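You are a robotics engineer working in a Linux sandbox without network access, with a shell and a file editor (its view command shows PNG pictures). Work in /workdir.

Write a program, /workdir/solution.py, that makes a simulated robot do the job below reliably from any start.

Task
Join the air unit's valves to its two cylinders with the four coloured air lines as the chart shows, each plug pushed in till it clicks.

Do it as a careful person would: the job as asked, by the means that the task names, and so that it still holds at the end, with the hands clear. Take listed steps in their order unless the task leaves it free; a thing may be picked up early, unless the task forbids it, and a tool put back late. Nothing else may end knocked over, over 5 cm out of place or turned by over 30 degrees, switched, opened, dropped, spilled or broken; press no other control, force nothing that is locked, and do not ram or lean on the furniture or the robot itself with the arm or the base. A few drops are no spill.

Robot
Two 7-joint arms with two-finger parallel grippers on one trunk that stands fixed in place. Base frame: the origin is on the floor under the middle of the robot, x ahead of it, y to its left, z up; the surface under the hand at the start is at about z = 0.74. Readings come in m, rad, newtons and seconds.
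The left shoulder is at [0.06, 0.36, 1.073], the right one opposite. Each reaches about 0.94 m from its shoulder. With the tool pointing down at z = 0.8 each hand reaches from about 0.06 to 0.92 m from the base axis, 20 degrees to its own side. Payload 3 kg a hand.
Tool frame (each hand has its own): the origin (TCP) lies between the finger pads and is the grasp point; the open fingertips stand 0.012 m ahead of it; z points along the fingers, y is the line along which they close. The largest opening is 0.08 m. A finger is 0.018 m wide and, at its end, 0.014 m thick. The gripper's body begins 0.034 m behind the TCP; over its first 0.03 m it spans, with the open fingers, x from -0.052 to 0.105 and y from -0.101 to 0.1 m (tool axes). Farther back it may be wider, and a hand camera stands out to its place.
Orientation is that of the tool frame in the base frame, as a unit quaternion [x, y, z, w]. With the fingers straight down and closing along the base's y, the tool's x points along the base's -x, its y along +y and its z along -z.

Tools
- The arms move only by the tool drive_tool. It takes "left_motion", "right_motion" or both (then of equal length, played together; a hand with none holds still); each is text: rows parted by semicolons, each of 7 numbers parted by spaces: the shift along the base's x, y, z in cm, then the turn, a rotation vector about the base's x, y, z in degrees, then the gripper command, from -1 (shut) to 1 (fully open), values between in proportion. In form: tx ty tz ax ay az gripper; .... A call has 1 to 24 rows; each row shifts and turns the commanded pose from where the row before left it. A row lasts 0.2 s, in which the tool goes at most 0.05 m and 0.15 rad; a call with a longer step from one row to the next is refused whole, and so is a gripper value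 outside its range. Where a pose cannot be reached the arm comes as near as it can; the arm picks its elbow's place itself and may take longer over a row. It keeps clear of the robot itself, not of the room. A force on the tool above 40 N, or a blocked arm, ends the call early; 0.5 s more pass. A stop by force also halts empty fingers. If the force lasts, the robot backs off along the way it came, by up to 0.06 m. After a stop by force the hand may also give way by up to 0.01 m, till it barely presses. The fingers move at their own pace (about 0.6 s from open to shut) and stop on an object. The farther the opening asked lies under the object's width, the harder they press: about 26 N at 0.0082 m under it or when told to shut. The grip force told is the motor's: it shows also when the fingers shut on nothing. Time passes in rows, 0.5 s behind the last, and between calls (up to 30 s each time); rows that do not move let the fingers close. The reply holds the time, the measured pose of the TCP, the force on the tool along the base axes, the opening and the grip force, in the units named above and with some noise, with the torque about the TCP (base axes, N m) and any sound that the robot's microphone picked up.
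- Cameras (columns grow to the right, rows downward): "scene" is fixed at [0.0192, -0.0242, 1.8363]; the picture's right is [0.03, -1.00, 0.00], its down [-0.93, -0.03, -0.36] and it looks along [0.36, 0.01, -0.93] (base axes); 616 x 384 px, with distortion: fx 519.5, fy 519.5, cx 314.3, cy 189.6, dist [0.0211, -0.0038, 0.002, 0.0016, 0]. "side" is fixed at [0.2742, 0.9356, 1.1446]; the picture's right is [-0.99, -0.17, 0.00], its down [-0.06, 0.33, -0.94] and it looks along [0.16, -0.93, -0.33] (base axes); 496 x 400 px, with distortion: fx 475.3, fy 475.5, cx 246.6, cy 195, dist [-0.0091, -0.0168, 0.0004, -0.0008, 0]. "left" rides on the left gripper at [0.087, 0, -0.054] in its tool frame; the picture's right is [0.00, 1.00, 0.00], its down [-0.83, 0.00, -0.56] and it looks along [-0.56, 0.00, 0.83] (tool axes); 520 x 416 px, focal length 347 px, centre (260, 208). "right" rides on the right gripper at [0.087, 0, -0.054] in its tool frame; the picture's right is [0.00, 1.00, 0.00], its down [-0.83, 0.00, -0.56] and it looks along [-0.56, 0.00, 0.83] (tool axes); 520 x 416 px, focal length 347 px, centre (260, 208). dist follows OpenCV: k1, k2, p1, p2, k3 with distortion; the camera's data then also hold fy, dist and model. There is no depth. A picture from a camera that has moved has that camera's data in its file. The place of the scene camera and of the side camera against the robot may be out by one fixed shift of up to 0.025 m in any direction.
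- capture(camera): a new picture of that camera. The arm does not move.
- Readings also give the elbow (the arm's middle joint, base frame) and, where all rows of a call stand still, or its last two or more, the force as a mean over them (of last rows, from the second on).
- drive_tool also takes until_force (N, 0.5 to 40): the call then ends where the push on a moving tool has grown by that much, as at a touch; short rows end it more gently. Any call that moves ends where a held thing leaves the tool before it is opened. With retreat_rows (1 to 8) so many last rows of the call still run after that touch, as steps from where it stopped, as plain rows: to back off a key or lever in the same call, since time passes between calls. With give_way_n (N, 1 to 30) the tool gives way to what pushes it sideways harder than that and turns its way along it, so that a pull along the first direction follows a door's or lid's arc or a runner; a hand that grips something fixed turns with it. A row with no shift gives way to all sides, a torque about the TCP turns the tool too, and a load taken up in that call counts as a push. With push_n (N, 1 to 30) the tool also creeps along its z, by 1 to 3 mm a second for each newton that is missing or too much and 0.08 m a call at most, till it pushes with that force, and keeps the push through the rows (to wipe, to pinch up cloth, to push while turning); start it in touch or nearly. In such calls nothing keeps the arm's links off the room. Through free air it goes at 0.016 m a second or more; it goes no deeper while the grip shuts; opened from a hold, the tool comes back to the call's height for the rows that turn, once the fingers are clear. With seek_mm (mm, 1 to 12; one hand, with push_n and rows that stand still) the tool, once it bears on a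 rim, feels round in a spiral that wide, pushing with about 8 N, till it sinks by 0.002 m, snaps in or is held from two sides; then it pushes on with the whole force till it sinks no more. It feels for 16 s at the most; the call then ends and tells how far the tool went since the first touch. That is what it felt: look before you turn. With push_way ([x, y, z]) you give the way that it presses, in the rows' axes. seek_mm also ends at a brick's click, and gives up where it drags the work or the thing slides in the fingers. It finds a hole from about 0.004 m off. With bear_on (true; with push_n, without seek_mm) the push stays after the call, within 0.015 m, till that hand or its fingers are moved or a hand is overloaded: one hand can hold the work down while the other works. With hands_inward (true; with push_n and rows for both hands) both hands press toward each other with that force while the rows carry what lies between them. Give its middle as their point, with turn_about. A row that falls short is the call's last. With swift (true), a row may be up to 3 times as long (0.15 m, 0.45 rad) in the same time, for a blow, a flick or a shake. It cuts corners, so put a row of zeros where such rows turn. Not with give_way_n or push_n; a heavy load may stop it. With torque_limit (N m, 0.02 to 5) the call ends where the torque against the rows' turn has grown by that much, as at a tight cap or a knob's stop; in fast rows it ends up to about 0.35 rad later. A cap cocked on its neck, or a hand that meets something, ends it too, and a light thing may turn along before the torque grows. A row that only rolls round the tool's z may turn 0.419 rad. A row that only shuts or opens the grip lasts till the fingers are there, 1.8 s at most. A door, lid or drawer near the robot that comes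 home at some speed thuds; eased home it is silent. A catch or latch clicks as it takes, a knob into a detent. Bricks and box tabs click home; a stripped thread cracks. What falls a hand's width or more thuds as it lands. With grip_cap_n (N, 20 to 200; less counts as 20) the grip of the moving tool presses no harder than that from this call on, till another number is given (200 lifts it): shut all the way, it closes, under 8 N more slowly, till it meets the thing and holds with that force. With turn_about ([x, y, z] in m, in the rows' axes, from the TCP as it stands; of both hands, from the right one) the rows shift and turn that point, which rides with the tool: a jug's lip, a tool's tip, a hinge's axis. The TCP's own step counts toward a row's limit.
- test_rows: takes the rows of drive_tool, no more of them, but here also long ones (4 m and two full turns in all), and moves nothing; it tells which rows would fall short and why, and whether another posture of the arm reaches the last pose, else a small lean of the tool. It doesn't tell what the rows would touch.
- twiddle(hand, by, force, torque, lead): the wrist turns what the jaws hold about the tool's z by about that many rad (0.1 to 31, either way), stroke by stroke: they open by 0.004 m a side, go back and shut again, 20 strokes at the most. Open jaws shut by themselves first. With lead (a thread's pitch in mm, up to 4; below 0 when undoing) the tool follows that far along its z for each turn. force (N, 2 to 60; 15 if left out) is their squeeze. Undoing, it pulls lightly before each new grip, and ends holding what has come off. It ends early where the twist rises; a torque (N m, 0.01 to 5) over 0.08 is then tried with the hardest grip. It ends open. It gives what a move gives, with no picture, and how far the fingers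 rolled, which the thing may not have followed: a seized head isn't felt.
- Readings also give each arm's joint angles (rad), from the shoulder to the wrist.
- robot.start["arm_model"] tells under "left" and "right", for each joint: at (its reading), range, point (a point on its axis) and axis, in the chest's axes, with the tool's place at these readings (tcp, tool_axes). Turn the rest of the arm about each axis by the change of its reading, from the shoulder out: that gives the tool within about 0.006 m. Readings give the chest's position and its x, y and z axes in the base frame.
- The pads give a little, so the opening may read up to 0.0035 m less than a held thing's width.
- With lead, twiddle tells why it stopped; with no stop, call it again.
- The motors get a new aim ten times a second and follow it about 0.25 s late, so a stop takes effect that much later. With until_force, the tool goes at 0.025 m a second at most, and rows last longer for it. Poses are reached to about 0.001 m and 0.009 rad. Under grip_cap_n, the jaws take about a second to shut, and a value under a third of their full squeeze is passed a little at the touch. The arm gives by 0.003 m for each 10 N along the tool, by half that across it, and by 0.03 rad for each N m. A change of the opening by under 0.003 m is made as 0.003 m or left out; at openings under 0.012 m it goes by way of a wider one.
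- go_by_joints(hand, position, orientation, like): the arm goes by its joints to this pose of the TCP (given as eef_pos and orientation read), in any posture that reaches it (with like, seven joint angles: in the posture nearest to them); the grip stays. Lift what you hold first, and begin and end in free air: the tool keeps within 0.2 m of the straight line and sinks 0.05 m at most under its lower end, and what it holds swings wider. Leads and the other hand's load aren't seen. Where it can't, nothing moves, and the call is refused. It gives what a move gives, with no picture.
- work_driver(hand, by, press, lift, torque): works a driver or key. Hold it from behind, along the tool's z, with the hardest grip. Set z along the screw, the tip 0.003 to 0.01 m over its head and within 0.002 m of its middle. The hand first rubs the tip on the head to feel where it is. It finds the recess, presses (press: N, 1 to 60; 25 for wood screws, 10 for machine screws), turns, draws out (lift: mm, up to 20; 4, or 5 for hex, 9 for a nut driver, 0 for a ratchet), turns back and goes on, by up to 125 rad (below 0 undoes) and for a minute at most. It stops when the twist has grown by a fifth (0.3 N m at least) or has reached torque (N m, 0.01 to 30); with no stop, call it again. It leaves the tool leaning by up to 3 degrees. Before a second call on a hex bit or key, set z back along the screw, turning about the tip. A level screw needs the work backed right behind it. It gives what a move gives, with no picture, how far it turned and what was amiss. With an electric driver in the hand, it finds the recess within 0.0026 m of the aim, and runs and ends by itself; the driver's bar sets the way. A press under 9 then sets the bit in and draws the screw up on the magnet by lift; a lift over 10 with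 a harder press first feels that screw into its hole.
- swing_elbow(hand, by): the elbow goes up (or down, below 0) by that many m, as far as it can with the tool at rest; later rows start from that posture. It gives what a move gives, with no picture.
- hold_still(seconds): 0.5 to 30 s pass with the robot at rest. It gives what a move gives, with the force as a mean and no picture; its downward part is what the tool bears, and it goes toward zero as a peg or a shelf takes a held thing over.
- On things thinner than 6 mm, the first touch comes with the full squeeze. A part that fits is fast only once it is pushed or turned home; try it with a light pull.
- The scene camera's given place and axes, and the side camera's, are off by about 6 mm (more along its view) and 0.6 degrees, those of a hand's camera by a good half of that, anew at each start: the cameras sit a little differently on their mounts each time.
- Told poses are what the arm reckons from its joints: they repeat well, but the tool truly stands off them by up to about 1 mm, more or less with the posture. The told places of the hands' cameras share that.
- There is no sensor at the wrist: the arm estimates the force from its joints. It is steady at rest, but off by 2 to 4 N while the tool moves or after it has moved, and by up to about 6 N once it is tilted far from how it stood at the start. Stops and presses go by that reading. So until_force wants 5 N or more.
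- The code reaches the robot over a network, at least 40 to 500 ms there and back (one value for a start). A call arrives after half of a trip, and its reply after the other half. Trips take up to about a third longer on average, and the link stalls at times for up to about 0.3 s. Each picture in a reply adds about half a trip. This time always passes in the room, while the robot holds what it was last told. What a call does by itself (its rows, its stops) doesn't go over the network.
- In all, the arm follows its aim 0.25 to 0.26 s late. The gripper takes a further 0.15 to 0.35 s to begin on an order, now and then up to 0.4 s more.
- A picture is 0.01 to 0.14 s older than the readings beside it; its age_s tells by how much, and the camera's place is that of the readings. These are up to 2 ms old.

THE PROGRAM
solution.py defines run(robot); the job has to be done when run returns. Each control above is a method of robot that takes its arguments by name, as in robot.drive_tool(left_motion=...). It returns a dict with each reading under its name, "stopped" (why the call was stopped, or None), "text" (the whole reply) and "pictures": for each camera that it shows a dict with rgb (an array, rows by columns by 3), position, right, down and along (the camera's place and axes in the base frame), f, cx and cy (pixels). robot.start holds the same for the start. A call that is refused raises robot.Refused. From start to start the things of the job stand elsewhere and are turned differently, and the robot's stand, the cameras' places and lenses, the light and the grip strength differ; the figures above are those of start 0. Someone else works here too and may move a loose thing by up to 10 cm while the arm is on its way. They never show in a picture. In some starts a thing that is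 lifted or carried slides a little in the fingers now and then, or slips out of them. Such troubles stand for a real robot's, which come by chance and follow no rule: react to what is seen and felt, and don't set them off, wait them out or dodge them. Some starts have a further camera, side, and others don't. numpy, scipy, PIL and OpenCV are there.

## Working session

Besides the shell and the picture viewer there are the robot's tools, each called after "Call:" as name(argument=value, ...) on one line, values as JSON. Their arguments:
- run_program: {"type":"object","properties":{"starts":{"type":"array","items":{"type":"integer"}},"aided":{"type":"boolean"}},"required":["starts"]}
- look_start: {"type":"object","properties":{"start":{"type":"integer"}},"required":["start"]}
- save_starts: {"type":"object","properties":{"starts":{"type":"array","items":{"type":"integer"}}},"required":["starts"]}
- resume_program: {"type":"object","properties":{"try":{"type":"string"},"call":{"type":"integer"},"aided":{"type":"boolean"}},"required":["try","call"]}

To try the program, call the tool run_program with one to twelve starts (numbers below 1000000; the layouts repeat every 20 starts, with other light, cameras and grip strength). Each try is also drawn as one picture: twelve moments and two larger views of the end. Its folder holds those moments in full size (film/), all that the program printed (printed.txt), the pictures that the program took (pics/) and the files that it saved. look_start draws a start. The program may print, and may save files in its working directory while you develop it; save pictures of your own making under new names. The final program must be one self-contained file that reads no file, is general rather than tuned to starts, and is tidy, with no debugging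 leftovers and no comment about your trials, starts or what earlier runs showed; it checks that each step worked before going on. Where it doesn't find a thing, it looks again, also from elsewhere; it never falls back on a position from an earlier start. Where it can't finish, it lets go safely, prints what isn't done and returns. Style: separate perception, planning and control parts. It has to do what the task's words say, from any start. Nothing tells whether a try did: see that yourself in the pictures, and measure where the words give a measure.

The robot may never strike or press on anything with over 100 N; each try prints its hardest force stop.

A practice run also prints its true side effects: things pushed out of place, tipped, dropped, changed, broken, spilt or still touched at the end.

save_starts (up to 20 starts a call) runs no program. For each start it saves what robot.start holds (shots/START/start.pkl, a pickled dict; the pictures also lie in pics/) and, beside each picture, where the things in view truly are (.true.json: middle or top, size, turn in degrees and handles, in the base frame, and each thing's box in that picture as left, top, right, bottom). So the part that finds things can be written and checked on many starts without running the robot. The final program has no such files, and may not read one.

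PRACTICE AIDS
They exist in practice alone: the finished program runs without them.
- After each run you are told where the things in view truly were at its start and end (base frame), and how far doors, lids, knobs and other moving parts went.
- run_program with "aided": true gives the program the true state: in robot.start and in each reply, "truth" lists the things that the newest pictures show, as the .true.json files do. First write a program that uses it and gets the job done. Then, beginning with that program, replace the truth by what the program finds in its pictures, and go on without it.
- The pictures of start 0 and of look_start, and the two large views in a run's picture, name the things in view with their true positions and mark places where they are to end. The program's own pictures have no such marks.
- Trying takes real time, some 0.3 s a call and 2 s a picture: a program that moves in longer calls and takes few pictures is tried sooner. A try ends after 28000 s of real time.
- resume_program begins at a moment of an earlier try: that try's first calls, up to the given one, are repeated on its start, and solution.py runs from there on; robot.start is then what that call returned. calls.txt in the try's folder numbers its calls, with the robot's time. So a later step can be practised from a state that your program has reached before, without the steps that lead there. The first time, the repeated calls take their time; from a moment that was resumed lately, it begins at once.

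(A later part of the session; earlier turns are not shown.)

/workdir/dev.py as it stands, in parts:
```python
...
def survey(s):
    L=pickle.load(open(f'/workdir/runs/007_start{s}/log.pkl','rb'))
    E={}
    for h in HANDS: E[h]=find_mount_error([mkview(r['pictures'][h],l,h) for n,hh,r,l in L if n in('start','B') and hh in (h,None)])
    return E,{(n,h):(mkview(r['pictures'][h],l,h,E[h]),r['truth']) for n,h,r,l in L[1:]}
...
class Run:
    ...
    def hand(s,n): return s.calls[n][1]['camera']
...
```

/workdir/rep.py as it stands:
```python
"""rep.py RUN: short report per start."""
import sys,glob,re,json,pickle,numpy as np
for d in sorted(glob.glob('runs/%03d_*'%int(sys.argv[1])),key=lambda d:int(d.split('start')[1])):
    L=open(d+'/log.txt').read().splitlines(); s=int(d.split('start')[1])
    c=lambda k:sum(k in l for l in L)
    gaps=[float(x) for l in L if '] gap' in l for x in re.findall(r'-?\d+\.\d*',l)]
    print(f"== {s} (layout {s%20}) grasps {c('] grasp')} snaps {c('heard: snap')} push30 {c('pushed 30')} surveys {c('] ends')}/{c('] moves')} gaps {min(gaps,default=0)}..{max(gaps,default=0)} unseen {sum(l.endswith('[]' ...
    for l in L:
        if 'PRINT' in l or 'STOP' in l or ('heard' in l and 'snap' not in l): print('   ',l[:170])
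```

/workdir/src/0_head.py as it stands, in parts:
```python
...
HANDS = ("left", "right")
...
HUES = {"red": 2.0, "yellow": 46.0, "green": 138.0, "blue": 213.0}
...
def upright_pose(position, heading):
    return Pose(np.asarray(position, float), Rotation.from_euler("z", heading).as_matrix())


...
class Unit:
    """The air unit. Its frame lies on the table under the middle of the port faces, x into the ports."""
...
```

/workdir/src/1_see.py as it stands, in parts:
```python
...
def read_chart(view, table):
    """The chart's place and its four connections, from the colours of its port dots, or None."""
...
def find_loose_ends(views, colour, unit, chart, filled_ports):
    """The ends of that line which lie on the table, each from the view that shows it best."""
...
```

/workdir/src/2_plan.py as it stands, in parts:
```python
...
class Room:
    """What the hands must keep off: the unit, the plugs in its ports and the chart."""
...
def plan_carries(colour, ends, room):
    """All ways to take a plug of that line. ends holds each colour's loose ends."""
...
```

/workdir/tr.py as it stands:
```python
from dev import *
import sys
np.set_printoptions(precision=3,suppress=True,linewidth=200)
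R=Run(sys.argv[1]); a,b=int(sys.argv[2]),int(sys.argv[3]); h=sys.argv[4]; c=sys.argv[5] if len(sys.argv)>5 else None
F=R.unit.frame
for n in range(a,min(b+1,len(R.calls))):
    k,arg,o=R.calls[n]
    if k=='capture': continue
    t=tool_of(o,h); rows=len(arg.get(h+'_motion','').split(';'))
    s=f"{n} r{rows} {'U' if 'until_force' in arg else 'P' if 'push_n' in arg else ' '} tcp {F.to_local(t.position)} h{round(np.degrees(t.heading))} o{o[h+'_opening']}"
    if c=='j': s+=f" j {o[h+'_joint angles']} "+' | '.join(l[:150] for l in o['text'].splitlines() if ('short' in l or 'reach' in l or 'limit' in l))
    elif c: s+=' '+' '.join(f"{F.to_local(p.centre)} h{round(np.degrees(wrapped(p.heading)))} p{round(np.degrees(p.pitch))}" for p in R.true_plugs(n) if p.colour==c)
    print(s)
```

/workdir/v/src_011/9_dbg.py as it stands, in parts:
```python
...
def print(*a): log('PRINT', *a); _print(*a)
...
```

```bash
cd /workdir && cat > t10.py <<'E'
from dev import *
import time,json
U=json.load(open('v/units.json'))
for s in range(20,40):
    E,V=survey(s)
    views=[V['B',h][0] for h in HANDS]
    unit=Unit(upright_pose([*U[str(s%20)],0.74],0))
    chart=read_chart(V['chart','left'][0],0.74)
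    t=time.time()
    ends={c:find_loose_ends(views,c,unit,chart,set()) for c in HUES}
    t1=time.time(); room=Room(unit,chart,set()); out=[]
    for c in ends:
        M=sorted(plan_carries(c,ends,room),key=lambda m:m.cost)
        out.append(f"{c[0]}{len(ends[c])}:"+','.join(f"{m.hand[0]}{m.port}={m.cost:.1f}" for m in M[:2]))
    print(s%20,U[str(s%20)],' '.join(out),round(t1-t,1),round(time.time()-t1,1))
E
python3 t10.py
```

```text
0 [0.4428, -0.0104] r2:l0=7.0,l3=9.4 y2:l4=6.7,r4=6.9 g2:r5=3.9,r6=4.4 b2:r2=4.1,r1=5.0 0.6 0.6
1 [0.4928, -0.0104] r2:l3=6.5,l0=7.1 y2:l4=6.7,l7=7.3 g2:r5=3.8,r6=4.5 b2:r2=4.3,r1=5.1 0.5 0.7
2 [0.4428, -0.1104] r2:l3=6.5,l0=7.1 y2:lNone=9.7,lNone=9.7 g2:r5=6.7,r6=8.4 b2:l2=3.1,l1=3.6 0.5 0.8
3 [0.5428000000000001, 0.0396] r2:l3=9.6,lNone=10.0 y2:l4=5.5,r4=5.6 g2:r5=4.0,r6=4.6 b2:r1=4.8,r2=7.3 0.4 0.6
4 [0.5428000000000001, 0.0396] r2:l3=6.6,l0=7.3 y2:l4=6.7,l7=7.3 g2:r5=4.0,r6=4.6 b2:r2=4.4,r1=5.3 0.6 0.6
5 [0.4428, 0.08960000000000001] r2:l3=6.2,lNone=9.7 y2:l7=7.1,l4=7.2 g2:r5=3.9,r6=4.6 b2:r2=4.6,l2=4.7 0.6 0.7
6 [0.5928, 0.0396] r2:l3=6.5,l0=7.1 y2:l4=9.8,lNone=10.2 g2:r6=4.7,r5=7.2 b2:r2=4.3,l2=4.4 0.6 0.8
7 [0.5928, 0.08960000000000001] r2:l0=7.3,l3=9.7 y2:l4=10.5,lNone=10.6 g2:r5=4.1,r6=4.7 b2:l2=4.4,r2=4.4 0.5 0.7
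8 [0.4928, 0.0396] r2:l3=6.4,l0=7.0 y2:l4=9.6,lNone=10.0 g2:r6=4.5,r5=6.9 b2:r2=4.2,l2=4.2 0.6 0.8
9 [0.4928, -0.0604] r2:l3=6.5,l0=7.1 y2:l4=6.8,r4=6.9 g2:r6=4.4,r5=4.9 b2:r2=4.1,r1=4.9 0.5 0.7
10 [0.5928, -0.0104] r2:l3=6.6,l0=7.3 y2:l7=7.4,lNone=10.0 g2:r6=4.6,r5=4.8 b2:r2=4.2,r1=5.0 0.6 0.6
11 [0.5428000000000001, 0.0396] r2:l3=9.0,l0=9.5 y2:l7=7.5,l4=7.7 g2:r5=4.0,r6=4.6 b2:r2=4.3,r1=6.3 0.6 0.7Traceback (most recent call last):
  File "/workdir/t10.py", line 5, in <module>
    E,V=survey(s)
        ~~~~~~^^^
  File "/workdir/dev.py", line 7, in survey
    L=pickle.load(open(f'/workdir/runs/007_start{s}/log.pkl','rb'))
                  ~~~~^^^^^^^^^^^^^^^^^^^^^^^^^^^^^^^^^^^^^^^^^^^^
FileNotFoundError: [Errno 2] No such file or directory: '/workdir/runs/007_start32/log.pkl'
```

Call:
run_program(starts=[5,24,12,62,75,74,63,67,69,70], aided=true)

```text
start 5: the program ran to its end; ended at 497 s after 212 calls; force stops 0; side effects: none; picture: runs/014_start5/film.png
truly, at the start (base frame, m): blue air line middle [0.509, -0.15, 0.746]; blue tube plug middle [0.605, -0.125, 0.747], turned -93.0 degrees; blue tube plug middle [0.603, -0.169, 0.747], turned -93.0 degrees; red air line middle [0.415, 0.501, 0.743]; red tube plug middle [0.496, 0.555, 0.747], turned -69.0 degrees; red tube plug middle [0.512, 0.514, 0.747], turned -69.0 degrees; yellow air line middle [0.312, 0.431, 0.743]; yellow tube plug middle [0.409, 0.442, 0.747], turned -96.0 degrees; yellow tube plug middle [0.404, 0.398, 0.747], turned -96.0 degrees; green air line middle [0.501, -0.325, 0.743]; green tube plug middle [0.579, -0.266, 0.747], turned -66.0 degrees; green tube plug middle [0.597, -0.307, 0.747], turned -66.0 degrees; air line chart middle [0.742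, 0.121, 0.875], turned -93.0 degrees; tied tube coil middle [0.85, 0.51, 0.751], turned -160.0 degrees
truly, at the end (base frame, m): blue air line middle [0.341, 0.174, 0.762]; blue tube plug middle [0.431, 0.217, 0.782], turned -89.0 degrees; blue tube plug middle [0.432, 0.147, 0.782], turned -90.0 degrees; red air line middle [0.347, 0.198, 0.766]; red tube plug middle [0.432, 0.286, 0.782], turned -90.0 degrees; red tube plug middle [0.431, 0.109, 0.782], turned -91.0 degrees; yellow air line middle [0.348, -0.015, 0.764]; yellow tube plug middle [0.431, 0.071, 0.782], turned -90.0 degrees; yellow tube plug middle [0.431, -0.106, 0.782], turned -90.0 degrees; green air line middle [0.344, -0.012, 0.761]; green tube plug middle [0.431, 0.033, 0.782], turned -91.0 degrees; green tube plug middle [0.431, -0.038, 0.782], turned -90.0 degrees
Setback: the green plug has slid between the fingers
All four lines are joined as the chart shows.

start 24: the program ran to its end; ended at 475 s after 192 calls; force stops 0; side effects: none; picture: runs/014_start24/film.png
truly, at the start (base frame, m): blue air line middle [0.579, -0.239, 0.743]; blue tube plug middle [0.679, -0.234, 0.747], turned -112.0 degrees; blue tube plug middle [0.663, -0.274, 0.747], turned -111.0 degrees; red air line middle [0.608, 0.32, 0.743]; red tube plug middle [0.689, 0.361, 0.747], turned -62.0 degrees; red tube plug middle [0.71, 0.322, 0.747], turned -62.0 degrees; yellow air line middle [0.409, 0.393, 0.743]; yellow tube plug middle [0.501, 0.362, 0.747], turned -122.0 degrees; yellow tube plug middle [0.478, 0.324, 0.747], turned -122.0 degrees; green air line middle [0.44, -0.383, 0.743]; green tube plug middle [0.527, -0.34, 0.747], turned -77.0 degrees; green tube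 plug middle [0.537, -0.383, 0.747], turned -77.0 degrees; air line chart middle [0.869, 0.026, 0.875], turned -96.0 degrees
truly, at the end (base frame, m): blue air line middle [0.471, 0.157, 0.76]; blue tube plug middle [0.531, 0.168, 0.782], turned -90.0 degrees; blue tube plug middle [0.531, 0.097, 0.782], turned -91.0 degrees; red air line middle [0.45, 0.154, 0.761]; red tube plug middle [0.531, 0.236, 0.782], turned -92.0 degrees; red tube plug middle [0.531, 0.059, 0.782], turned -91.0 degrees; yellow air line middle [0.447, -0.067, 0.766]; yellow tube plug middle [0.531, 0.021, 0.782], turned -90.0 degrees; yellow tube plug middle [0.531, -0.156, 0.782], turned -90.0 degrees; green air line middle [0.44, -0.051, 0.761]; green tube plug middle [0.531, -0.017, 0.782], turned -91.0 degrees; green tube plug middle [0.531, -0.087, 0.782], turned -92.0 degrees
All four lines are joined as the chart shows.

start 12: the program ran to its end; ended at 363 s after 177 calls; force stops 0; side effects: none; picture: runs/014_start12/film.png
truly, at the start (base frame, m): blue air line middle [0.301, -0.396, 0.743]; blue tube plug middle [0.391, -0.36, 0.747], turned -81.0 degrees; blue tube plug middle [0.398, -0.403, 0.747], turned -81.0 degrees; red air line middle [0.397, 0.307, 0.743]; red tube plug middle [0.473, 0.369, 0.747], turned -64.0 degrees; red tube plug middle [0.492, 0.33, 0.747], turned -64.0 degrees; yellow air line middle [0.507, 0.186, 0.747]; yellow tube plug middle [0.589, 0.231, 0.747], turned -67.0 degrees; yellow tube plug middle [0.607, 0.19, 0.747], turned -67.0 degrees; green air line middle [0.501, -0.528, 0.743]; green tube plug middle [0.564, -0.454, 0.747], turned -54.0 degrees; green tube plug middle [0.59, -0.489, 0.747],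 turned -54.0 degrees; air line chart middle [0.728, -0.097, 0.875], turned -84.0 degrees; tied tube coil middle [0.85, 0.36, 0.751], turned -160.0 degrees
truly, at the end (base frame, m): blue air line middle [0.341, 0.032, 0.76]; blue tube plug middle [0.431, 0.068, 0.782], turned -92.0 degrees; blue tube plug middle [0.431, -0.003, 0.782], turned -90.0 degrees; red air line middle [0.347, 0.047, 0.765]; red tube plug middle [0.431, 0.136, 0.781], turned -91.0 degrees; red tube plug middle [0.431, -0.041, 0.782], turned -90.0 degrees; yellow air line middle [0.348, -0.163, 0.767]; yellow tube plug middle [0.431, -0.079, 0.782], turned -90.0 degrees; yellow tube plug middle [0.431, -0.256, 0.782], turned -90.0 degrees; green air line middle [0.34, -0.149, 0.761]; green tube plug middle [0.431, -0.117, 0.782], turned -90.0 degrees; green tube plug middle [0.431, -0.188, 0.782], turned -91.0 degrees
All four lines are joined as the chart shows.

start 62: the program ran to its end; ended at 543 s after 233 calls; force stops 1, the hardest at 45 N; side effects: none; picture: runs/014_start62/film.png
truly, at the start (base frame, m): blue air line middle [0.273, -0.245, 0.743]; blue tube plug middle [0.364, -0.28, 0.747], turned -124.0 degrees; blue tube plug middle [0.34, -0.316, 0.747], turned -124.0 degrees; red air line middle [0.471, 0.348, 0.743]; red tube plug middle [0.569, 0.346, 0.747], turned -104.0 degrees; red tube plug middle [0.558, 0.303, 0.747], turned -104.0 degrees; yellow air line middle [0.375, 0.26, 0.743]; yellow tube plug middle [0.469, 0.234, 0.747], turned -118.0 degrees; yellow tube plug middle [0.449, 0.195, 0.747], turned -118.0 degrees; green air line middle [0.294, -0.447, 0.743]; green tube plug middle [0.384, -0.484, 0.747], turned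 -126.0 degrees; green tube plug middle [0.358, -0.52, 0.747], turned -126.0 degrees; air line chart middle [0.741, -0.07, 0.875], turned -81.0 degrees
truly, at the end (base frame, m): blue air line middle [0.34, -0.018, 0.762]; blue tube plug middle [0.431, 0.018, 0.782], turned -91.0 degrees; blue tube plug middle [0.431, -0.053, 0.782], turned -90.0 degrees; red air line middle [0.372, 0.004, 0.771]; red tube plug middle [0.431, 0.087, 0.782], turned -91.0 degrees; red tube plug middle [0.429, -0.091, 0.782], turned -89.0 degrees; yellow air line middle [0.347, -0.215, 0.766]; yellow tube plug middle [0.431, -0.129, 0.782], turned -91.0 degrees; yellow tube plug middle [0.431, -0.306, 0.782], turned -91.0 degrees; green air line middle [0.34, -0.202, 0.761]; green tube plug middle [0.431, -0.167, 0.782], turned -89.0 degrees; green tube plug middle [0.431, -0.238, 0.782], turned -91.0 degrees
Setback: the left hand ended 0.005 m short (stopped in row 8 (right hand): the force on the tool passed its limit at 45 N (the readings are from after the stop); the commanded pose is now the measured one)
All four lines are joined as the chart shows.

start 75: the program ran to its end; ended at 373 s after 197 calls; force stops 0; side effects: none; picture: runs/014_start75/film.png
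truly, at the start (base frame, m): blue air line middle [0.313, -0.37, 0.743]; blue tube plug middle [0.41, -0.38, 0.747], turned -109.0 degrees; blue tube plug middle [0.395, -0.422, 0.747], turned -109.0 degrees; red air line middle [0.451, 0.318, 0.743]; red tube plug middle [0.549, 0.313, 0.747], turned -106.0 degrees; red tube plug middle [0.536, 0.271, 0.747], turned -106.0 degrees; yellow air line middle [0.329, 0.209, 0.743]; yellow tube plug middle [0.425, 0.228, 0.747], turned -92.0 degrees; yellow tube plug middle [0.423, 0.184, 0.747], turned -92.0 degrees; green air line middle [0.279, -0.509, 0.743]; green tube plug middle [0.376, -0.494, 0.747], turned -95.0 degrees; green tube plug middle [0.372, -0.538, 0.747], turned -95.0 degrees; air line chart middle [0.765, -0.11, 0.875], turned -77.0 degrees
truly, at the end (base frame, m): blue air line middle [0.341, -0.014, 0.761]; blue tube plug middle [0.431, 0.018, 0.782], turned -91.0 degrees; blue tube plug middle [0.431, -0.053, 0.782], turned -90.0 degrees; red air line middle [0.348, -0.003, 0.766]; red tube plug middle [0.431, 0.086, 0.782], turned -91.0 degrees; red tube plug middle [0.431, -0.091, 0.782], turned -91.0 degrees; yellow air line middle [0.347, -0.217, 0.765]; yellow tube plug middle [0.431, -0.13, 0.782], turned -88.0 degrees; yellow tube plug middle [0.431, -0.306, 0.782], turned -90.0 degrees; green air line middle [0.34, -0.202, 0.76]; green tube plug middle [0.431, -0.167, 0.782], turned -90.0 degrees; green tube plug middle [0.431, -0.239, 0.782], turned -88.0 degrees
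Setback: the red plug has slid between the fingers
All four lines are joined as the chart shows.

start 74: the program ran to its end; ended at 416 s after 202 calls; force stops 0; side effects: none; picture: runs/014_start74/film.png
truly, at the start (base frame, m): blue air line middle [0.529, -0.269, 0.743]; blue tube plug middle [0.607, -0.211, 0.747], turned -66.0 degrees; blue tube plug middle [0.625, -0.251, 0.747], turned -66.0 degrees; red air line middle [0.512, 0.4, 0.743]; red tube plug middle [0.594, 0.453, 0.747], turned -70.0 degrees; red tube plug middle [0.609, 0.412, 0.747], turned -70.0 degrees; yellow air line middle [0.289, 0.413, 0.743]; yellow tube plug middle [0.387, 0.412, 0.747], turned -103.0 degrees; yellow tube plug middle [0.377, 0.37, 0.747], turned -103.0 degrees; green air line middle [0.429, -0.221, 0.743]; green tube plug middle [0.519, -0.184, 0.747], turned -80.0 degrees; green tube plug middle [0.526, -0.227, 0.747], turned -80.0 degrees; air line chart middle [0.742, 0.121, 0.875], turned -75.0 degrees
truly, at the end (base frame, m): blue air line middle [0.34, 0.182, 0.761]; blue tube plug middle [0.431, 0.218, 0.782], turned -91.0 degrees; blue tube plug middle [0.431, 0.147, 0.782], turned -91.0 degrees; red air line middle [0.353, 0.202, 0.775]; red tube plug middle [0.431, 0.109, 0.782], turned -90.0 degrees; red tube plug middle [0.431, 0.286, 0.782], turned 151.0 degrees; yellow air line middle [0.347, -0.014, 0.766]; yellow tube plug middle [0.431, 0.071, 0.782], turned -90.0 degrees; yellow tube plug middle [0.43, -0.105, 0.782], turned -92.0 degrees; green air line middle [0.344, -0.013, 0.764]; green tube plug middle [0.431, 0.033, 0.782], turned -91.0 degrees; green tube plug middle [0.431, -0.038, 0.782], turned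 -90.0 degrees
Setback: the hand met something on its way down to the red line
All four lines are joined as the chart shows.

start 63: the program ran to its end; ended at 476 s after 194 calls; force stops 0; side effects: none; picture: runs/014_start63/film.png
truly, at the start (base frame, m): blue air line middle [0.602, -0.263, 0.743]; blue tube plug middle [0.692, -0.227, 0.747], turned -82.0 degrees; blue tube plug middle [0.699, -0.271, 0.747], turned -82.0 degrees; red air line middle [0.598, 0.38, 0.743]; red tube plug middle [0.676, 0.439, 0.747], turned -66.0 degrees; red tube plug middle [0.694, 0.399, 0.747], turned -66.0 degrees; yellow air line middle [0.376, 0.24, 0.743]; yellow tube plug middle [0.467, 0.278, 0.747], turned -81.0 degrees; yellow tube plug middle [0.474, 0.234, 0.747], turned -81.0 degrees; green air line middle [0.443, -0.371, 0.743]; green tube plug middle [0.533, -0.334, 0.747], turned -81.0 degrees; green tube plug middle [0.54, -0.378, 0.747], turned -81.0 degrees; air line chart middle [0.846, 0.068, 0.875], turned -106.0 degrees
truly, at the end (base frame, m): blue air line middle [0.441, 0.131, 0.76]; blue tube plug middle [0.531, 0.168, 0.782], turned -90.0 degrees; blue tube plug middle [0.531, 0.097, 0.782], turned -90.0 degrees; red air line middle [0.447, 0.147, 0.765]; red tube plug middle [0.531, 0.236, 0.782], turned -89.0 degrees; red tube plug middle [0.531, 0.059, 0.782], turned -91.0 degrees; yellow air line middle [0.447, -0.065, 0.766]; yellow tube plug middle [0.531, 0.021, 0.782], turned -91.0 degrees; yellow tube plug middle [0.531, -0.156, 0.782], turned -91.0 degrees; green air line middle [0.44, -0.051, 0.761]; green tube plug middle [0.531, -0.017, 0.782], turned -90.0 degrees; green tube plug middle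 [0.531, -0.088, 0.782], turned -90.0 degrees
All four lines are joined as the chart shows.

start 67: the program ran to its end; ended at 708 s after 367 calls; force stops 0; side effects: none; picture: runs/014_start67/film.png
truly, at the start (base frame, m): blue air line middle [0.485, -0.19, 0.743]; blue tube plug middle [0.58, -0.21, 0.747], turned -115.0 degrees; blue tube plug middle [0.562, -0.25, 0.747], turned -115.0 degrees; red air line middle [0.628, 0.495, 0.743]; red tube plug middle [0.726, 0.498, 0.747], turned -102.0 degrees; red tube plug middle [0.717, 0.454, 0.747], turned -102.0 degrees; yellow air line middle [0.611, 0.367, 0.743]; yellow tube plug middle [0.693, 0.403, 0.747], turned -64.0 degrees; yellow tube plug middle [0.712, 0.364, 0.747], turned -64.0 degrees; green air line middle [0.632, -0.362, 0.743]; green tube plug middle [0.696, -0.288, 0.747], turned -54.0 degrees; green tube plug middle [0.722, -0.324, 0.747], turned -54.0 degrees; air line chart middle [0.828, 0.115, 0.875], turned -90.0 degrees
truly, at the end (base frame, m): blue air line middle [0.496, 0.223, 0.751]; blue tube plug middle [0.519, 0.133, 0.747], turned -174.0 degrees; blue tube plug middle [0.58, 0.218, 0.782], turned -91.0 degrees; red air line middle [0.498, 0.199, 0.762]; red tube plug middle [0.581, 0.285, 0.781], turned -89.0 degrees; red tube plug middle [0.58, 0.109, 0.782], turned -91.0 degrees; yellow air line middle [0.499, -0.011, 0.766]; yellow tube plug middle [0.582, 0.071, 0.782], turned -90.0 degrees; yellow tube plug middle [0.581, -0.107, 0.782], turned -89.0 degrees; green air line middle [0.491, 0.0, 0.76]; green tube plug middle [0.581, 0.033, 0.782], turned -90.0 degrees; green tube plug middle [0.581, -0.038, 0.781], turned -89.0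 degrees
Setback: the left hand ended 0.094 m short (no stop was told)
Setback: the hand met something on its way down to the blue line
Setback: the hand met something on its way down to the blue line
Setback: the hand met something on its way down to the blue line
Setback: the hand met something on its way down to the blue line
Setback: the hand met something on its way down to the blue line
Setback: the hand met something on its way down to the blue line
Setback: the hand met something on its way down to the blue line
Setback: the hand met something on its way down to the blue line
Setback: the hand met something on its way down to the blue line
Setback: the hand met something on its way down to the blue line
Setback: the hand met something on its way down to the blue line
Setback: the hand met something on its way down to the blue line
Setback: the hand met something on its way down to the blue line
Setback: the hand met something on its way down to the blue line
Setback: the hand met something on its way down to the blue line
Not done: the blue plug is not in 1A

start 69: the program ran to its end; ended at 412 s after 209 calls; force stops 2, the hardest at 54 N; side effects: none; picture: runs/014_start69/film.png
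truly, at the start (base frame, m): blue air line middle [0.507, -0.405, 0.743]; blue tube plug middle [0.593, -0.376, 0.747], turned -71.0 degrees; blue tube plug middle [0.607, -0.417, 0.747], turned -71.0 degrees; red air line middle [0.569, 0.288, 0.743]; red tube plug middle [0.655, 0.326, 0.747], turned -80.0 degrees; red tube plug middle [0.663, 0.283, 0.747], turned -80.0 degrees; yellow air line middle [0.406, 0.297, 0.743]; yellow tube plug middle [0.504, 0.289, 0.747], turned -108.0 degrees; yellow tube plug middle [0.49, 0.248, 0.747], turned -108.0 degrees; green air line middle [0.379, -0.485, 0.743]; green tube plug middle [0.465, -0.44, 0.747], turned -76.0 degrees; green tube plug middle [0.476, -0.482, 0.747], turned -76.0 degrees; air line chart middle [0.714, -0.095, 0.875], turned -96.0 degrees; tied tube coil middle [0.9, 0.36, 0.751], turned -160.0 degrees
truly, at the end (base frame, m): blue air line middle [0.462, 0.091, 0.788]; blue tube plug middle [0.481, 0.068, 0.783], turned -88.0 degrees; blue tube plug middle [0.48, -0.002, 0.782], turned -92.0 degrees; red air line middle [0.41, 0.049, 0.772]; red tube plug middle [0.481, 0.136, 0.782], turned -90.0 degrees; red tube plug middle [0.481, -0.041, 0.782], turned -91.0 degrees; yellow air line middle [0.397, -0.166, 0.766]; yellow tube plug middle [0.481, -0.079, 0.782], turned -91.0 degrees; yellow tube plug middle [0.481, -0.256, 0.782], turned -91.0 degrees; green air line middle [0.39, -0.152, 0.761]; green tube plug middle [0.481, -0.117, 0.782], turned -90.0 degrees; green tube plug middle [0.481, -0.189, 0.782], turned -89.0 degrees
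Setback: the left hand ended 0.255 m short (stopped in row 3 (left hand): the force on the tool passed its limit at 54 N (the readings are from after the stop); the commanded pose is now the measured one)
The plug has come out of CLAMP OUT
All four lines are joined as the chart shows.

start 70: the program ran to its end; ended at 415 s after 198 calls; force stops 0; side effects: none; picture: runs/014_start70/film.png
truly, at the start (base frame, m): blue air line middle [0.472, -0.33, 0.743]; blue tube plug middle [0.568, -0.312, 0.747], turned -93.0 degrees; blue tube plug middle [0.566, -0.356, 0.747], turned -92.0 degrees; red air line middle [0.661, 0.412, 0.743]; red tube plug middle [0.752, 0.376, 0.747], turned -125.0 degrees; red tube plug middle [0.727, 0.339, 0.747], turned -125.0 degrees; yellow air line middle [0.555, 0.361, 0.743]; yellow tube plug middle [0.653, 0.353, 0.747], turned -108.0 degrees; yellow tube plug middle [0.64, 0.311, 0.747], turned -107.0 degrees; green air line middle [0.403, -0.407, 0.743]; green tube plug middle [0.496, -0.378, 0.747], turned -86.0 degrees; green tube plug middle [0.499, -0.421, 0.747], turned -86.0 degrees; air line chart middle [0.803, -0.106, 0.875], turned -91.0 degrees
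truly, at the end (base frame, m): blue air line middle [0.49, 0.08, 0.761]; blue tube plug middle [0.581, 0.118, 0.782], turned -89.0 degrees; blue tube plug middle [0.581, 0.047, 0.782], turned -90.0 degrees; red air line middle [0.497, 0.098, 0.766]; red tube plug middle [0.581, 0.186, 0.782], turned -90.0 degrees; red tube plug middle [0.581, 0.009, 0.782], turned -91.0 degrees; yellow air line middle [0.497, -0.117, 0.766]; yellow tube plug middle [0.581, -0.029, 0.782], turned -90.0 degrees; yellow tube plug middle [0.581, -0.206, 0.782], turned -90.0 degrees; green air line middle [0.491, -0.101, 0.761]; green tube plug middle [0.581, -0.067, 0.782], turned -91.0 degrees; green tube plug middle [0.581, -0.138, 0.782], turned -90.0 degrees
All four lines are joined as the chart shows.
```

```bash
cd /workdir && python3 rep.py 14 | cut -c1-200 | uniq -c -f3 | head -60; python3 t19.py 014 | cut -c1-150
```

```text
      1 == 5 (layout 5) grasps 9 snaps 8 push30 6 surveys 9/9 gaps -0.0..1.8 unseen 1
      1     [25] PRINT Setback: the green plug has slid between the fingers
      1     [212] PRINT All four lines are joined as the chart shows.
      1 == 12 (layout 12) grasps 8 snaps 8 push30 2 surveys 8/8 gaps -2.8..2.5 unseen 1
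      1     [177] PRINT All four lines are joined as the chart shows.
      1 == 24 (layout 4) grasps 8 snaps 8 push30 4 surveys 8/8 gaps -0.4..2.2 unseen 1
      1     [192] PRINT All four lines are joined as the chart shows.
      1 == 62 (layout 2) grasps 8 snaps 8 push30 4 surveys 20/9 gaps -0.0..2.1 unseen 1
      1     [197]     heard: thud
      1     [197]     STOP stopped in row 8 (right hand): the force on the tool passed its limit at 45 N (the readings are from after the stop); the commanded pose is now the measure
      1     [197] PRINT Setback: the left hand ended 0.005 m short (stopped in row 8 (right hand): the force on the tool passed its limit at 45 N (the readings are from after the sto
      1     [233] PRINT All four lines are joined as the chart shows.
      1 == 63 (layout 3) grasps 8 snaps 8 push30 7 surveys 8/8 gaps -0.5..2.7 unseen 2
      1     [194] PRINT All four lines are joined as the chart shows.
      1 == 67 (layout 7) grasps 8 snaps 7 push30 2 surveys 25/25 gaps -0.3..2.4 unseen 1
      1     [60] PRINT Setback: the left hand ended 0.094 m short (no stop was told)
     15     [180] PRINT Setback: the hand met something on its way down to the blue line
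      1     [367] PRINT Not done: the blue plug is not in 1A
      1 == 69 (layout 9) grasps 9 snaps 9 push30 2 surveys 9/9 gaps -1.2..2.4 unseen 2
      1     [138]     STOP stopped in row 3 (left hand): the force on the tool passed its limit at 54 N (the readings are from after the stop); the commanded pose is now the measured
      1     [138] PRINT Setback: the left hand ended 0.255 m short (stopped in row 3 (left hand): the force on the tool passed its limit at 54 N (the readings are from after the stop
      1     [140]     STOP stopped in row 2 (left hand): the force on the tool passed its limit at 47 N (the readings are from after the stop); the commanded pose is now the measured
      1     [141]     heard: pop
      1     [145] PRINT The plug has come out of CLAMP OUT
      1     [209] PRINT All four lines are joined as the chart shows.
      1 == 70 (layout 10) grasps 8 snaps 8 push30 5 surveys 8/8 gaps -0.4..1.0 unseen 2
      1     [198] PRINT All four lines are joined as the chart shows.
      1 == 74 (layout 14) grasps 9 snaps 8 push30 2 surveys 9/9 gaps -0.2..1.9 unseen 1
      1     [166] PRINT Setback: the hand met something on its way down to the red line
      1     [202] PRINT All four lines are joined as the chart shows.
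      1 == 75 (layout 15) grasps 9 snaps 8 push30 1 surveys 9/9 gaps 0.3..2.3 unseen 1
      1     [164] PRINT Setback: the red plug has slid between the fingers
      1     [197] PRINT All four lines are joined as the chart shows.
014_start12    x0.44 green  right hang [-0.05   0.005 -0.299] | low y-0.138 free [-0.107 -0.008  0.042] h-164 dt 3.3 | end [-0.124 -0.025  0.007] h-52
014_start12    x0.44 blue   right hang [-0.065  0.022 -0.297] | low y0.138 free [-0.072  0.021  0.044] h174 dt 4.4 | end [-0.142  0.034  0.007] h66
014_start12    x0.44 red    left  hang [-0.046  0.013 -0.302] | low y0.167 free [-0.138 -0.022  0.04 ] h171 dt 3.0 | end [-0.124  0.017  0.007] h64
014_start12    x0.44 yellow left  hang [-0.028 -0.025 -0.302] | low y-0.167 free [-0.14   0.013  0.038] h159 dt 4.7 | end [-0.152  0.006  0.007] h-66
014_start24    x0.54 green  right hang [-0.102  0.027 -0.291] | low y-0.138 free [-0.142  0.024  0.043] h-171 dt 3.5 | end [-0.12  -0.038  0.007] h-56
014_start24    x0.54 yellow left  hang [-0.079  0.033 -0.298] | low y-0.168 free [-0.113 -0.008  0.037] h-178 dt 4.9 | end [-0.124  0.002  0.007] h-61
014_start24    x0.54 blue   right hang [-0.026  0.016 -0.298] | low y0.138 free [-0.129 -0.02   0.044] h-178 dt 4.7 | end [-0.167 -0.158  0.007] h-152
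014_start24    x0.54 red    left  hang [-0.004  0.021 -0.295] | low y0.167 free [-0.12   0.003  0.041] h148 dt 3.3 | end [-0.131 -0.005  0.007] h77
014_start5     x0.44 green  right hang [ 0.005  0.011 -0.298] | low y-0.138 free [-0.142 -0.013  0.041] h179 dt 3.1 | end [-0.123 -0.019  0.007] h-53
014_start5     x0.44 green  left  hang [-0.038 -0.045 -0.296] | low y-0.138 free [-0.167  0.025  0.046] h-175 dt 2.4 | end [-0.123 -0.019  0.007] h-53
014_start5     x0.44 blue   right hang [-0.049  0.013 -0.299] | low y0.137 free [-0.142 -0.005  0.043] h-172 dt 4.5 | end [-0.102  0.011  0.007] h48
014_start5     x0.44 red    left  hang [-0.038  0.016 -0.302] | low y0.166 free [-0.113 -0.005  0.037] h167 dt 3.3 | end [-0.111 -0.005  0.007] h55
014_start5     x0.44 yellow left  hang [-0.077  0.001 -0.301] | low y-0.167 free [-0.135  0.023  0.038] h-180 dt 4.7 | end [-0.117 -0.024  0.007] h-67
014_start62    x0.44 blue   left  hang [-0.091  0.014 -0.293] | low y0.138 free [-0.096  0.009  0.044] h166 dt 3.9 | end [-0.103  0.02   0.007] h40
014_start62    x0.44 green  right hang [-0.057 -0.024 -0.296] | low y-0.137 free [-0.101 -0.011  0.044] h-167 dt 3.3 | end [-0.092 -0.016  0.007] h-39
014_start62    x0.44 red    left  hang [-0.009  0.004 -0.301] | low y0.167 free [-0.097 -0.001  0.038] h168 dt 3.6 | end [-0.276 -0.129 -0.098] h125
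014_start62    x0.44 yellow left  hang [-0.077  0.026 -0.3  ] | low y-0.168 free [-0.099 -0.013  0.038] h-173 dt 4.8 | end [-0.13  -0.004  0.007] h-66
014_start63    x0.54 green  right hang [-0.052  0.03  -0.299] | low y-0.138 free [-0.122  0.03   0.043] h-174 dt 3.1 | end [-0.109 -0.018  0.007] h-48
014_start63    x0.54 yellow left  hang [-0.05  -0.025 -0.3  ] | low y-0.167 free [-0.119  0.007  0.038] h-170 dt 4.1 | end [-0.179 -0.036  0.007] h-94
014_start63    x0.54 blue   right hang [-0.077  0.018 -0.298] | low y0.137 free [-0.148  0.008  0.044] h175 dt 4.5 | end [-0.1    0.081  0.007] h65
014_start63    x0.54 red    left  hang [-0.003  0.051 -0.295] | low y0.166 free [-0.139 -0.017  0.039] h176 dt 3.1 | end [-0.113  0.023  0.007] h64
014_start67    x0.59 green  right hang [-0.002  0.003 -0.299] | low y-0.138 free [-0.151 -0.005  0.046] h-179 dt 3.3 | end [-0.085 -0.015  0.007] h-37
014_start67    x0.59 blue   left  hang [ 0.001 -0.782 -0.364] | low y0.149 free [-0.12  -0.411  0.007] h-40 dt 3.0 | end [-0.12  -0.411  0.007] h-40
014_start67    x0.59 blue   left  hang [-0.067  0.011 -0.294] | low y0.048 free [-0.131  0.014  0.046] h166 dt 3.3 | end [-0.098  0.018  0.007] h-92
014_start67    x0.59 yellow left  hang [-0.035 -0.011 -0.302] | low y-0.168 free [-0.13   0.009  0.04 ] h161 dt 4.7 | end [-0.174  0.026  0.007] h-68
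014_start67    x0.59 red    left  hang [-0.083  0.016 -0.3  ] | low y0.167 free [-0.122  0.001  0.037] h177 dt 3.0 | end [-0.134 -0.     0.007] h62
014_start69    x0.49 blue   right hang [-0.041  0.041 -0.292] | low y0.138 free [-0.11   0.027  0.046] h149 dt 4.3 | end [-0.066  0.028  0.008] h46
014_start69    x0.49 green  right hang [-0.102  0.022 -0.291] | low y-0.138 free [-0.176  0.019  0.053] h-177 dt 3.2 | end [-0.158 -0.07   0.008] h-80
014_start69    x0.49 red    left  hang [-0.036 -0.001 -0.302] | low y0.167 free [-0.13   0.006  0.039] h-176 dt 3.0 | end [-0.148 -0.017  0.008] h62
014_start69    x0.49 yellow left  hang [-0.082  0.035 -0.298] | low y-0.167 free [-0.1   -0.026  0.038] h-170 dt 4.6 | end [-0.128  0.001  0.008] h-63
014_start70    x0.59 blue   right hang [-0.091 -0.    -0.293] | low y0.137 free [-0.13   0.006  0.042] h165 dt 4.3 | end [-0.092  0.016  0.006] h39
014_start70    x0.59 green  right hang [-0.066 -0.012 -0.3  ] | low y-0.138 free [-0.111 -0.002  0.04 ] h-172 dt 2.9 | end [-0.124 -0.039  0.006] h-62
014_start70    x0.59 red    left  hang [-0.021 -0.007 -0.304] | low y0.167 free [-0.158  0.01   0.043] h175 dt 2.9 | end [-0.106 -0.012  0.006] h47
014_start70    x0.59 yellow left  hang [-0.055  0.007 -0.305] | low y-0.167 free [-0.132  0.011  0.037] h179 dt 4.6 | end [-0.153  0.01   0.006] h-74
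014_start74    x0.44 blue   right hang [-0.028  0.024 -0.297] | low y0.138 free [-0.106  0.026  0.044] h162 dt 4.4 | end [-0.107  0.033  0.007] h46
014_start74    x0.44 green  right hang [-0.012  0.063 -0.29 ] | low y-0.048 free [-0.106  0.038  0.042] h172 dt 3.6 | end [-0.106  0.03   0.007] h48
014_start74    x0.44 yellow left  hang [-0.065 -0.034 -0.301] | low y-0.167 free [-0.134 -0.018  0.037] h-174 dt 4.6 | end [-0.175 -0.021  0.007] h-88
014_start74    x0.44 red    left  hang [-0.004  0.012 -0.302] | low y0.166 free [-0.166 -0.02   0.045] h180 dt 3.0 | end [-0.147 -0.035  0.007] h58
014_start74    x0.44 red    right hang [-0.034  0.652 -0.363] | low y-0.151 free [-0.153  0.283  0.008] h90 dt 3.0 | end [-0.153  0.283  0.008] h90
014_start75    x0.44 blue   right hang [-0.092 -0.03  -0.292] | low y0.138 free [-0.097  0.032  0.045] h171 dt 4.4 | end [-0.108  0.047  0.007] h50
014_start75    x0.44 green  right hang [-0.03  -0.029 -0.296] | low y-0.138 free [-0.089 -0.015  0.042] h-174 dt 3.2 | end [-0.111 -0.02   0.007] h-51
014_start75    x0.44 yellow left  hang [-0.122  0.017 -0.291] | low y-0.168 free [-0.179  0.006  0.048] h-169 dt 4.6 | end [-0.127  0.004  0.007] h-59
014_start75    x0.44 red    left  hang [-0.025  0.001 -0.302] | low y0.167 free [-0.133  0.007  0.039] h170 dt 3.0 | end [-0.111  0.009  0.007] h56
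```

```bash
cd /workdir && sed -n '/grasp red/,$p' runs/014_start62/log.txt | grep -v '] gap' | cut -c1-210 | head -50; python3 tr.py 014_start62 97 116 left red | cut -c1-150
```

```text
[98] grasp red moved [ 0.9 -0.1] skew 0 lean 6 open 0.026 cost 0.0 clear 0.0784
[101] down False [-0.4 -0.2 -0.2]
[108] held (array([-0.1,  0. , -0.2]), 0.5)
[110] touch [-7.5 -0.1  0. ] 0 True
[111] pushed 22 [-4.1  0.8  0.3] 0
[112]     heard: snap
[112] pushed 30 [0.9 0.8 0. ] 1
[119] ends {'red': [], 'yellow': [(0.0, 0.308, -28), (0.02, 0.347, -28)]}
[122] ends {'red': [], 'yellow': [(0.0, 0.308, -28), (0.021, 0.347, -28)]}
[125] ends {'red': [], 'yellow': [(-0.0, 0.308, -29), (0.02, 0.347, -28)]}
[128] ends {'red': [], 'yellow': [(0.021, 0.347, -28), (0.001, 0.308, -28)]}
[128] moves [('yellow', 'left', False, 4, 4.3), ('yellow', 'right', False, 4, 4.4), ('yellow', 'left', False, 7, 4.9), ('red', 'right', 4, 5.5)]
[130] grasp yellow moved [-0.8  0.1] skew 0 lean 6 open 0.026 cost 0.0 clear 0.0277
[133] down False [ 0.2 -0.6  0.3]
[140] held (array([0.2, 0. , 0.3]), 0.0)
[142] touch [-7.6  0.3 -0.5] 0 True
[143]     heard: snap
[143] pushed 22 [-0.2  0.6 -0.3] 1
[150] ends {'red': [], 'yellow': [(-0.133, -0.17, -66)]}
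[153] ends {'red': [], 'yellow': [(-0.133, -0.17, -66)]}
[156] ends {'red': [], 'yellow': [(-0.133, -0.17, -66)]}
[159] ends {'red': [], 'yellow': [(-0.133, -0.17, -66)]}
[159] moves [('yellow', 'left', False, 7, 1.7), ('red', 'right', 4, 5.5), ('red', 'left', 4, 5.6), ('red', 'right', 4, 5.7)]
[161] grasp yellow moved [ 2.6 -1.2] skew 24 lean 6 open 0.035 cost 0.42 clear 0.0078
[164] down False [-0.6  0.5 -0.7]
[167] held (array([-0.5, -0. , -1.2]), 1.5)
[169] touch [-8.  -0.2 -0.3] 0 True
[170]     heard: snap
[170] pushed 22 [-1.  -0.   0.4] 1
[177] ends {'red': []}
[180] ends {'red': []}
[183] ends {'red': []}
[186] ends {'red': []}
[186] moves [('red', 'right', 4, 5.5), ('red', 'left', 4, 5.6), ('red', 'right', 4, 5.7), ('red', 'left', 4, 5.8)]
[191] down False [-0.7 -0.3  1. ]
[192] pinch red [-0.222  0.02   0.012] 166 [-0.139  0.089  0.016] 84 rest 0.118 opening 0.0024
[197]     heard: thud
[197]     STOP stopped in row 8 (right hand): the force on the tool passed its limit at 45 N (the readings are from after the stop); the commanded pose is now the measured one
[197] PRINT Setback: the left hand ended 0.005 m short (stopped in row 8 (right hand): the force on the tool passed its limit at 45 N (the readings are from after the stop); the commanded pose is now the measur
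[205] ends {'red': []}
[208] ends {'red': []}
[211] ends {'red': [(-0.201, -0.002, 110)]}
[211] moves [('red', 'left', False, 0, 0.9), ('red', 'right', False, 0, 1.4), ('red', 'left', True, None, 9.8), ('red', 'right', False, None, 9.9)]
[214] grasp red moved [ 2.2 -1.7] skew 0 lean 6 open 0.026 cost 0.0 clear 0.0546
[217] down False [ 0.5 -0.4 -0.2]
[221] held (array([-0.2, -0. , -0.3]), -0.5)
[223] touch [-6.3 -0.  -0.4] 0 True
[224]     heard: snap
[224] pushed 22 [-1.   0.8  0.4] 1
[233] PRINT All four lines are joined as the chart shows.
97 r12   tcp [0.105 0.415 0.105] h-14 o0.0398 [0.119 0.458 0.007] h-14 p0 [0.109 0.415 0.007] h-14 p0
99 r5   tcp [0.107 0.415 0.04 ] h-14 o0.0258 [0.119 0.458 0.007] h-14 p0 [0.109 0.415 0.007] h-14 p0
100 r5 U tcp [0.107 0.415 0.019] h-14 o0.0258 [0.119 0.458 0.007] h-14 p0 [0.109 0.415 0.007] h-14 p0
101 r3 U tcp [0.106 0.415 0.015] h-14 o0.0258 [0.119 0.458 0.007] h-14 p0 [0.109 0.415 0.007] h-14 p0
102 r3   tcp [0.106 0.415 0.015] h-14 o0.0126 [0.119 0.458 0.007] h-14 p0 [0.109 0.415 0.007] h-14 p0
103 r21   tcp [-0.07   0.415  0.37 ] h0 o0.0127 [-0.079  0.418  0.07 ] h166 p-77 [-0.068  0.415  0.363] h0 p0
104 r13   tcp [-0.065  0.167  0.341] h0 o0.0127 [-0.097  0.165  0.038] h168 p-82 [-0.063  0.167  0.334] h0 p0
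105 r20   tcp [-0.065  0.166  0.321] h0 o0.0127 [-0.086  0.17   0.03 ] h161 p-77 [-0.063  0.167  0.314] h0 p0
106 r17   tcp [-0.15   0.019  0.095] h0 o0.0127 [-0.2   -0.153 -0.136] h119 p-44 [-0.15   0.019  0.088] h1 p-11
107 r7   tcp [-0.055  0.019  0.075] h0 o0.0127 [-0.24   0.018 -0.13 ] h97 p-80 [-0.053  0.019  0.068] h0 p1
109 r6   tcp [-0.045  0.02   0.05 ] h0 o0.0127 [-0.257  0.074 -0.119] h100 p-74 [-0.043  0.02   0.043] h0 p0
110 r11 U tcp [-0.027  0.019  0.05 ] h0 o0.0127 [-0.272  0.059 -0.102] h113 p-78 [-0.025  0.019  0.043] h0 p-1
111 r3 P tcp [-0.023  0.02   0.05 ] h-2 o0.0127 [-0.274  0.038 -0.103] h120 p-83 [-0.022  0.02   0.043] h-2 p-1
112 r3 P tcp [-0.018  0.02   0.05 ] h-3 o0.0127 [-0.276  0.038 -0.097] h125 p-82 [-0.018  0.02   0.043] h-3 p-1
113 r3   tcp [-0.018  0.02   0.05 ] h-3 o0.0238 [-0.276  0.038 -0.098] h125 p-82 [-0.018  0.02   0.042] h-2 p0
114 r3   tcp [-0.018  0.02   0.089] h-3 o0.0238 [-0.276  0.038 -0.098] h125 p-82 [-0.018  0.02   0.042] h-2 p0
115 r5   tcp [-0.01   0.019  0.15 ] h0 o0.0238 [-0.276  0.038 -0.098] h125 p-82 [-0.018  0.02   0.042] h-2 p0
```

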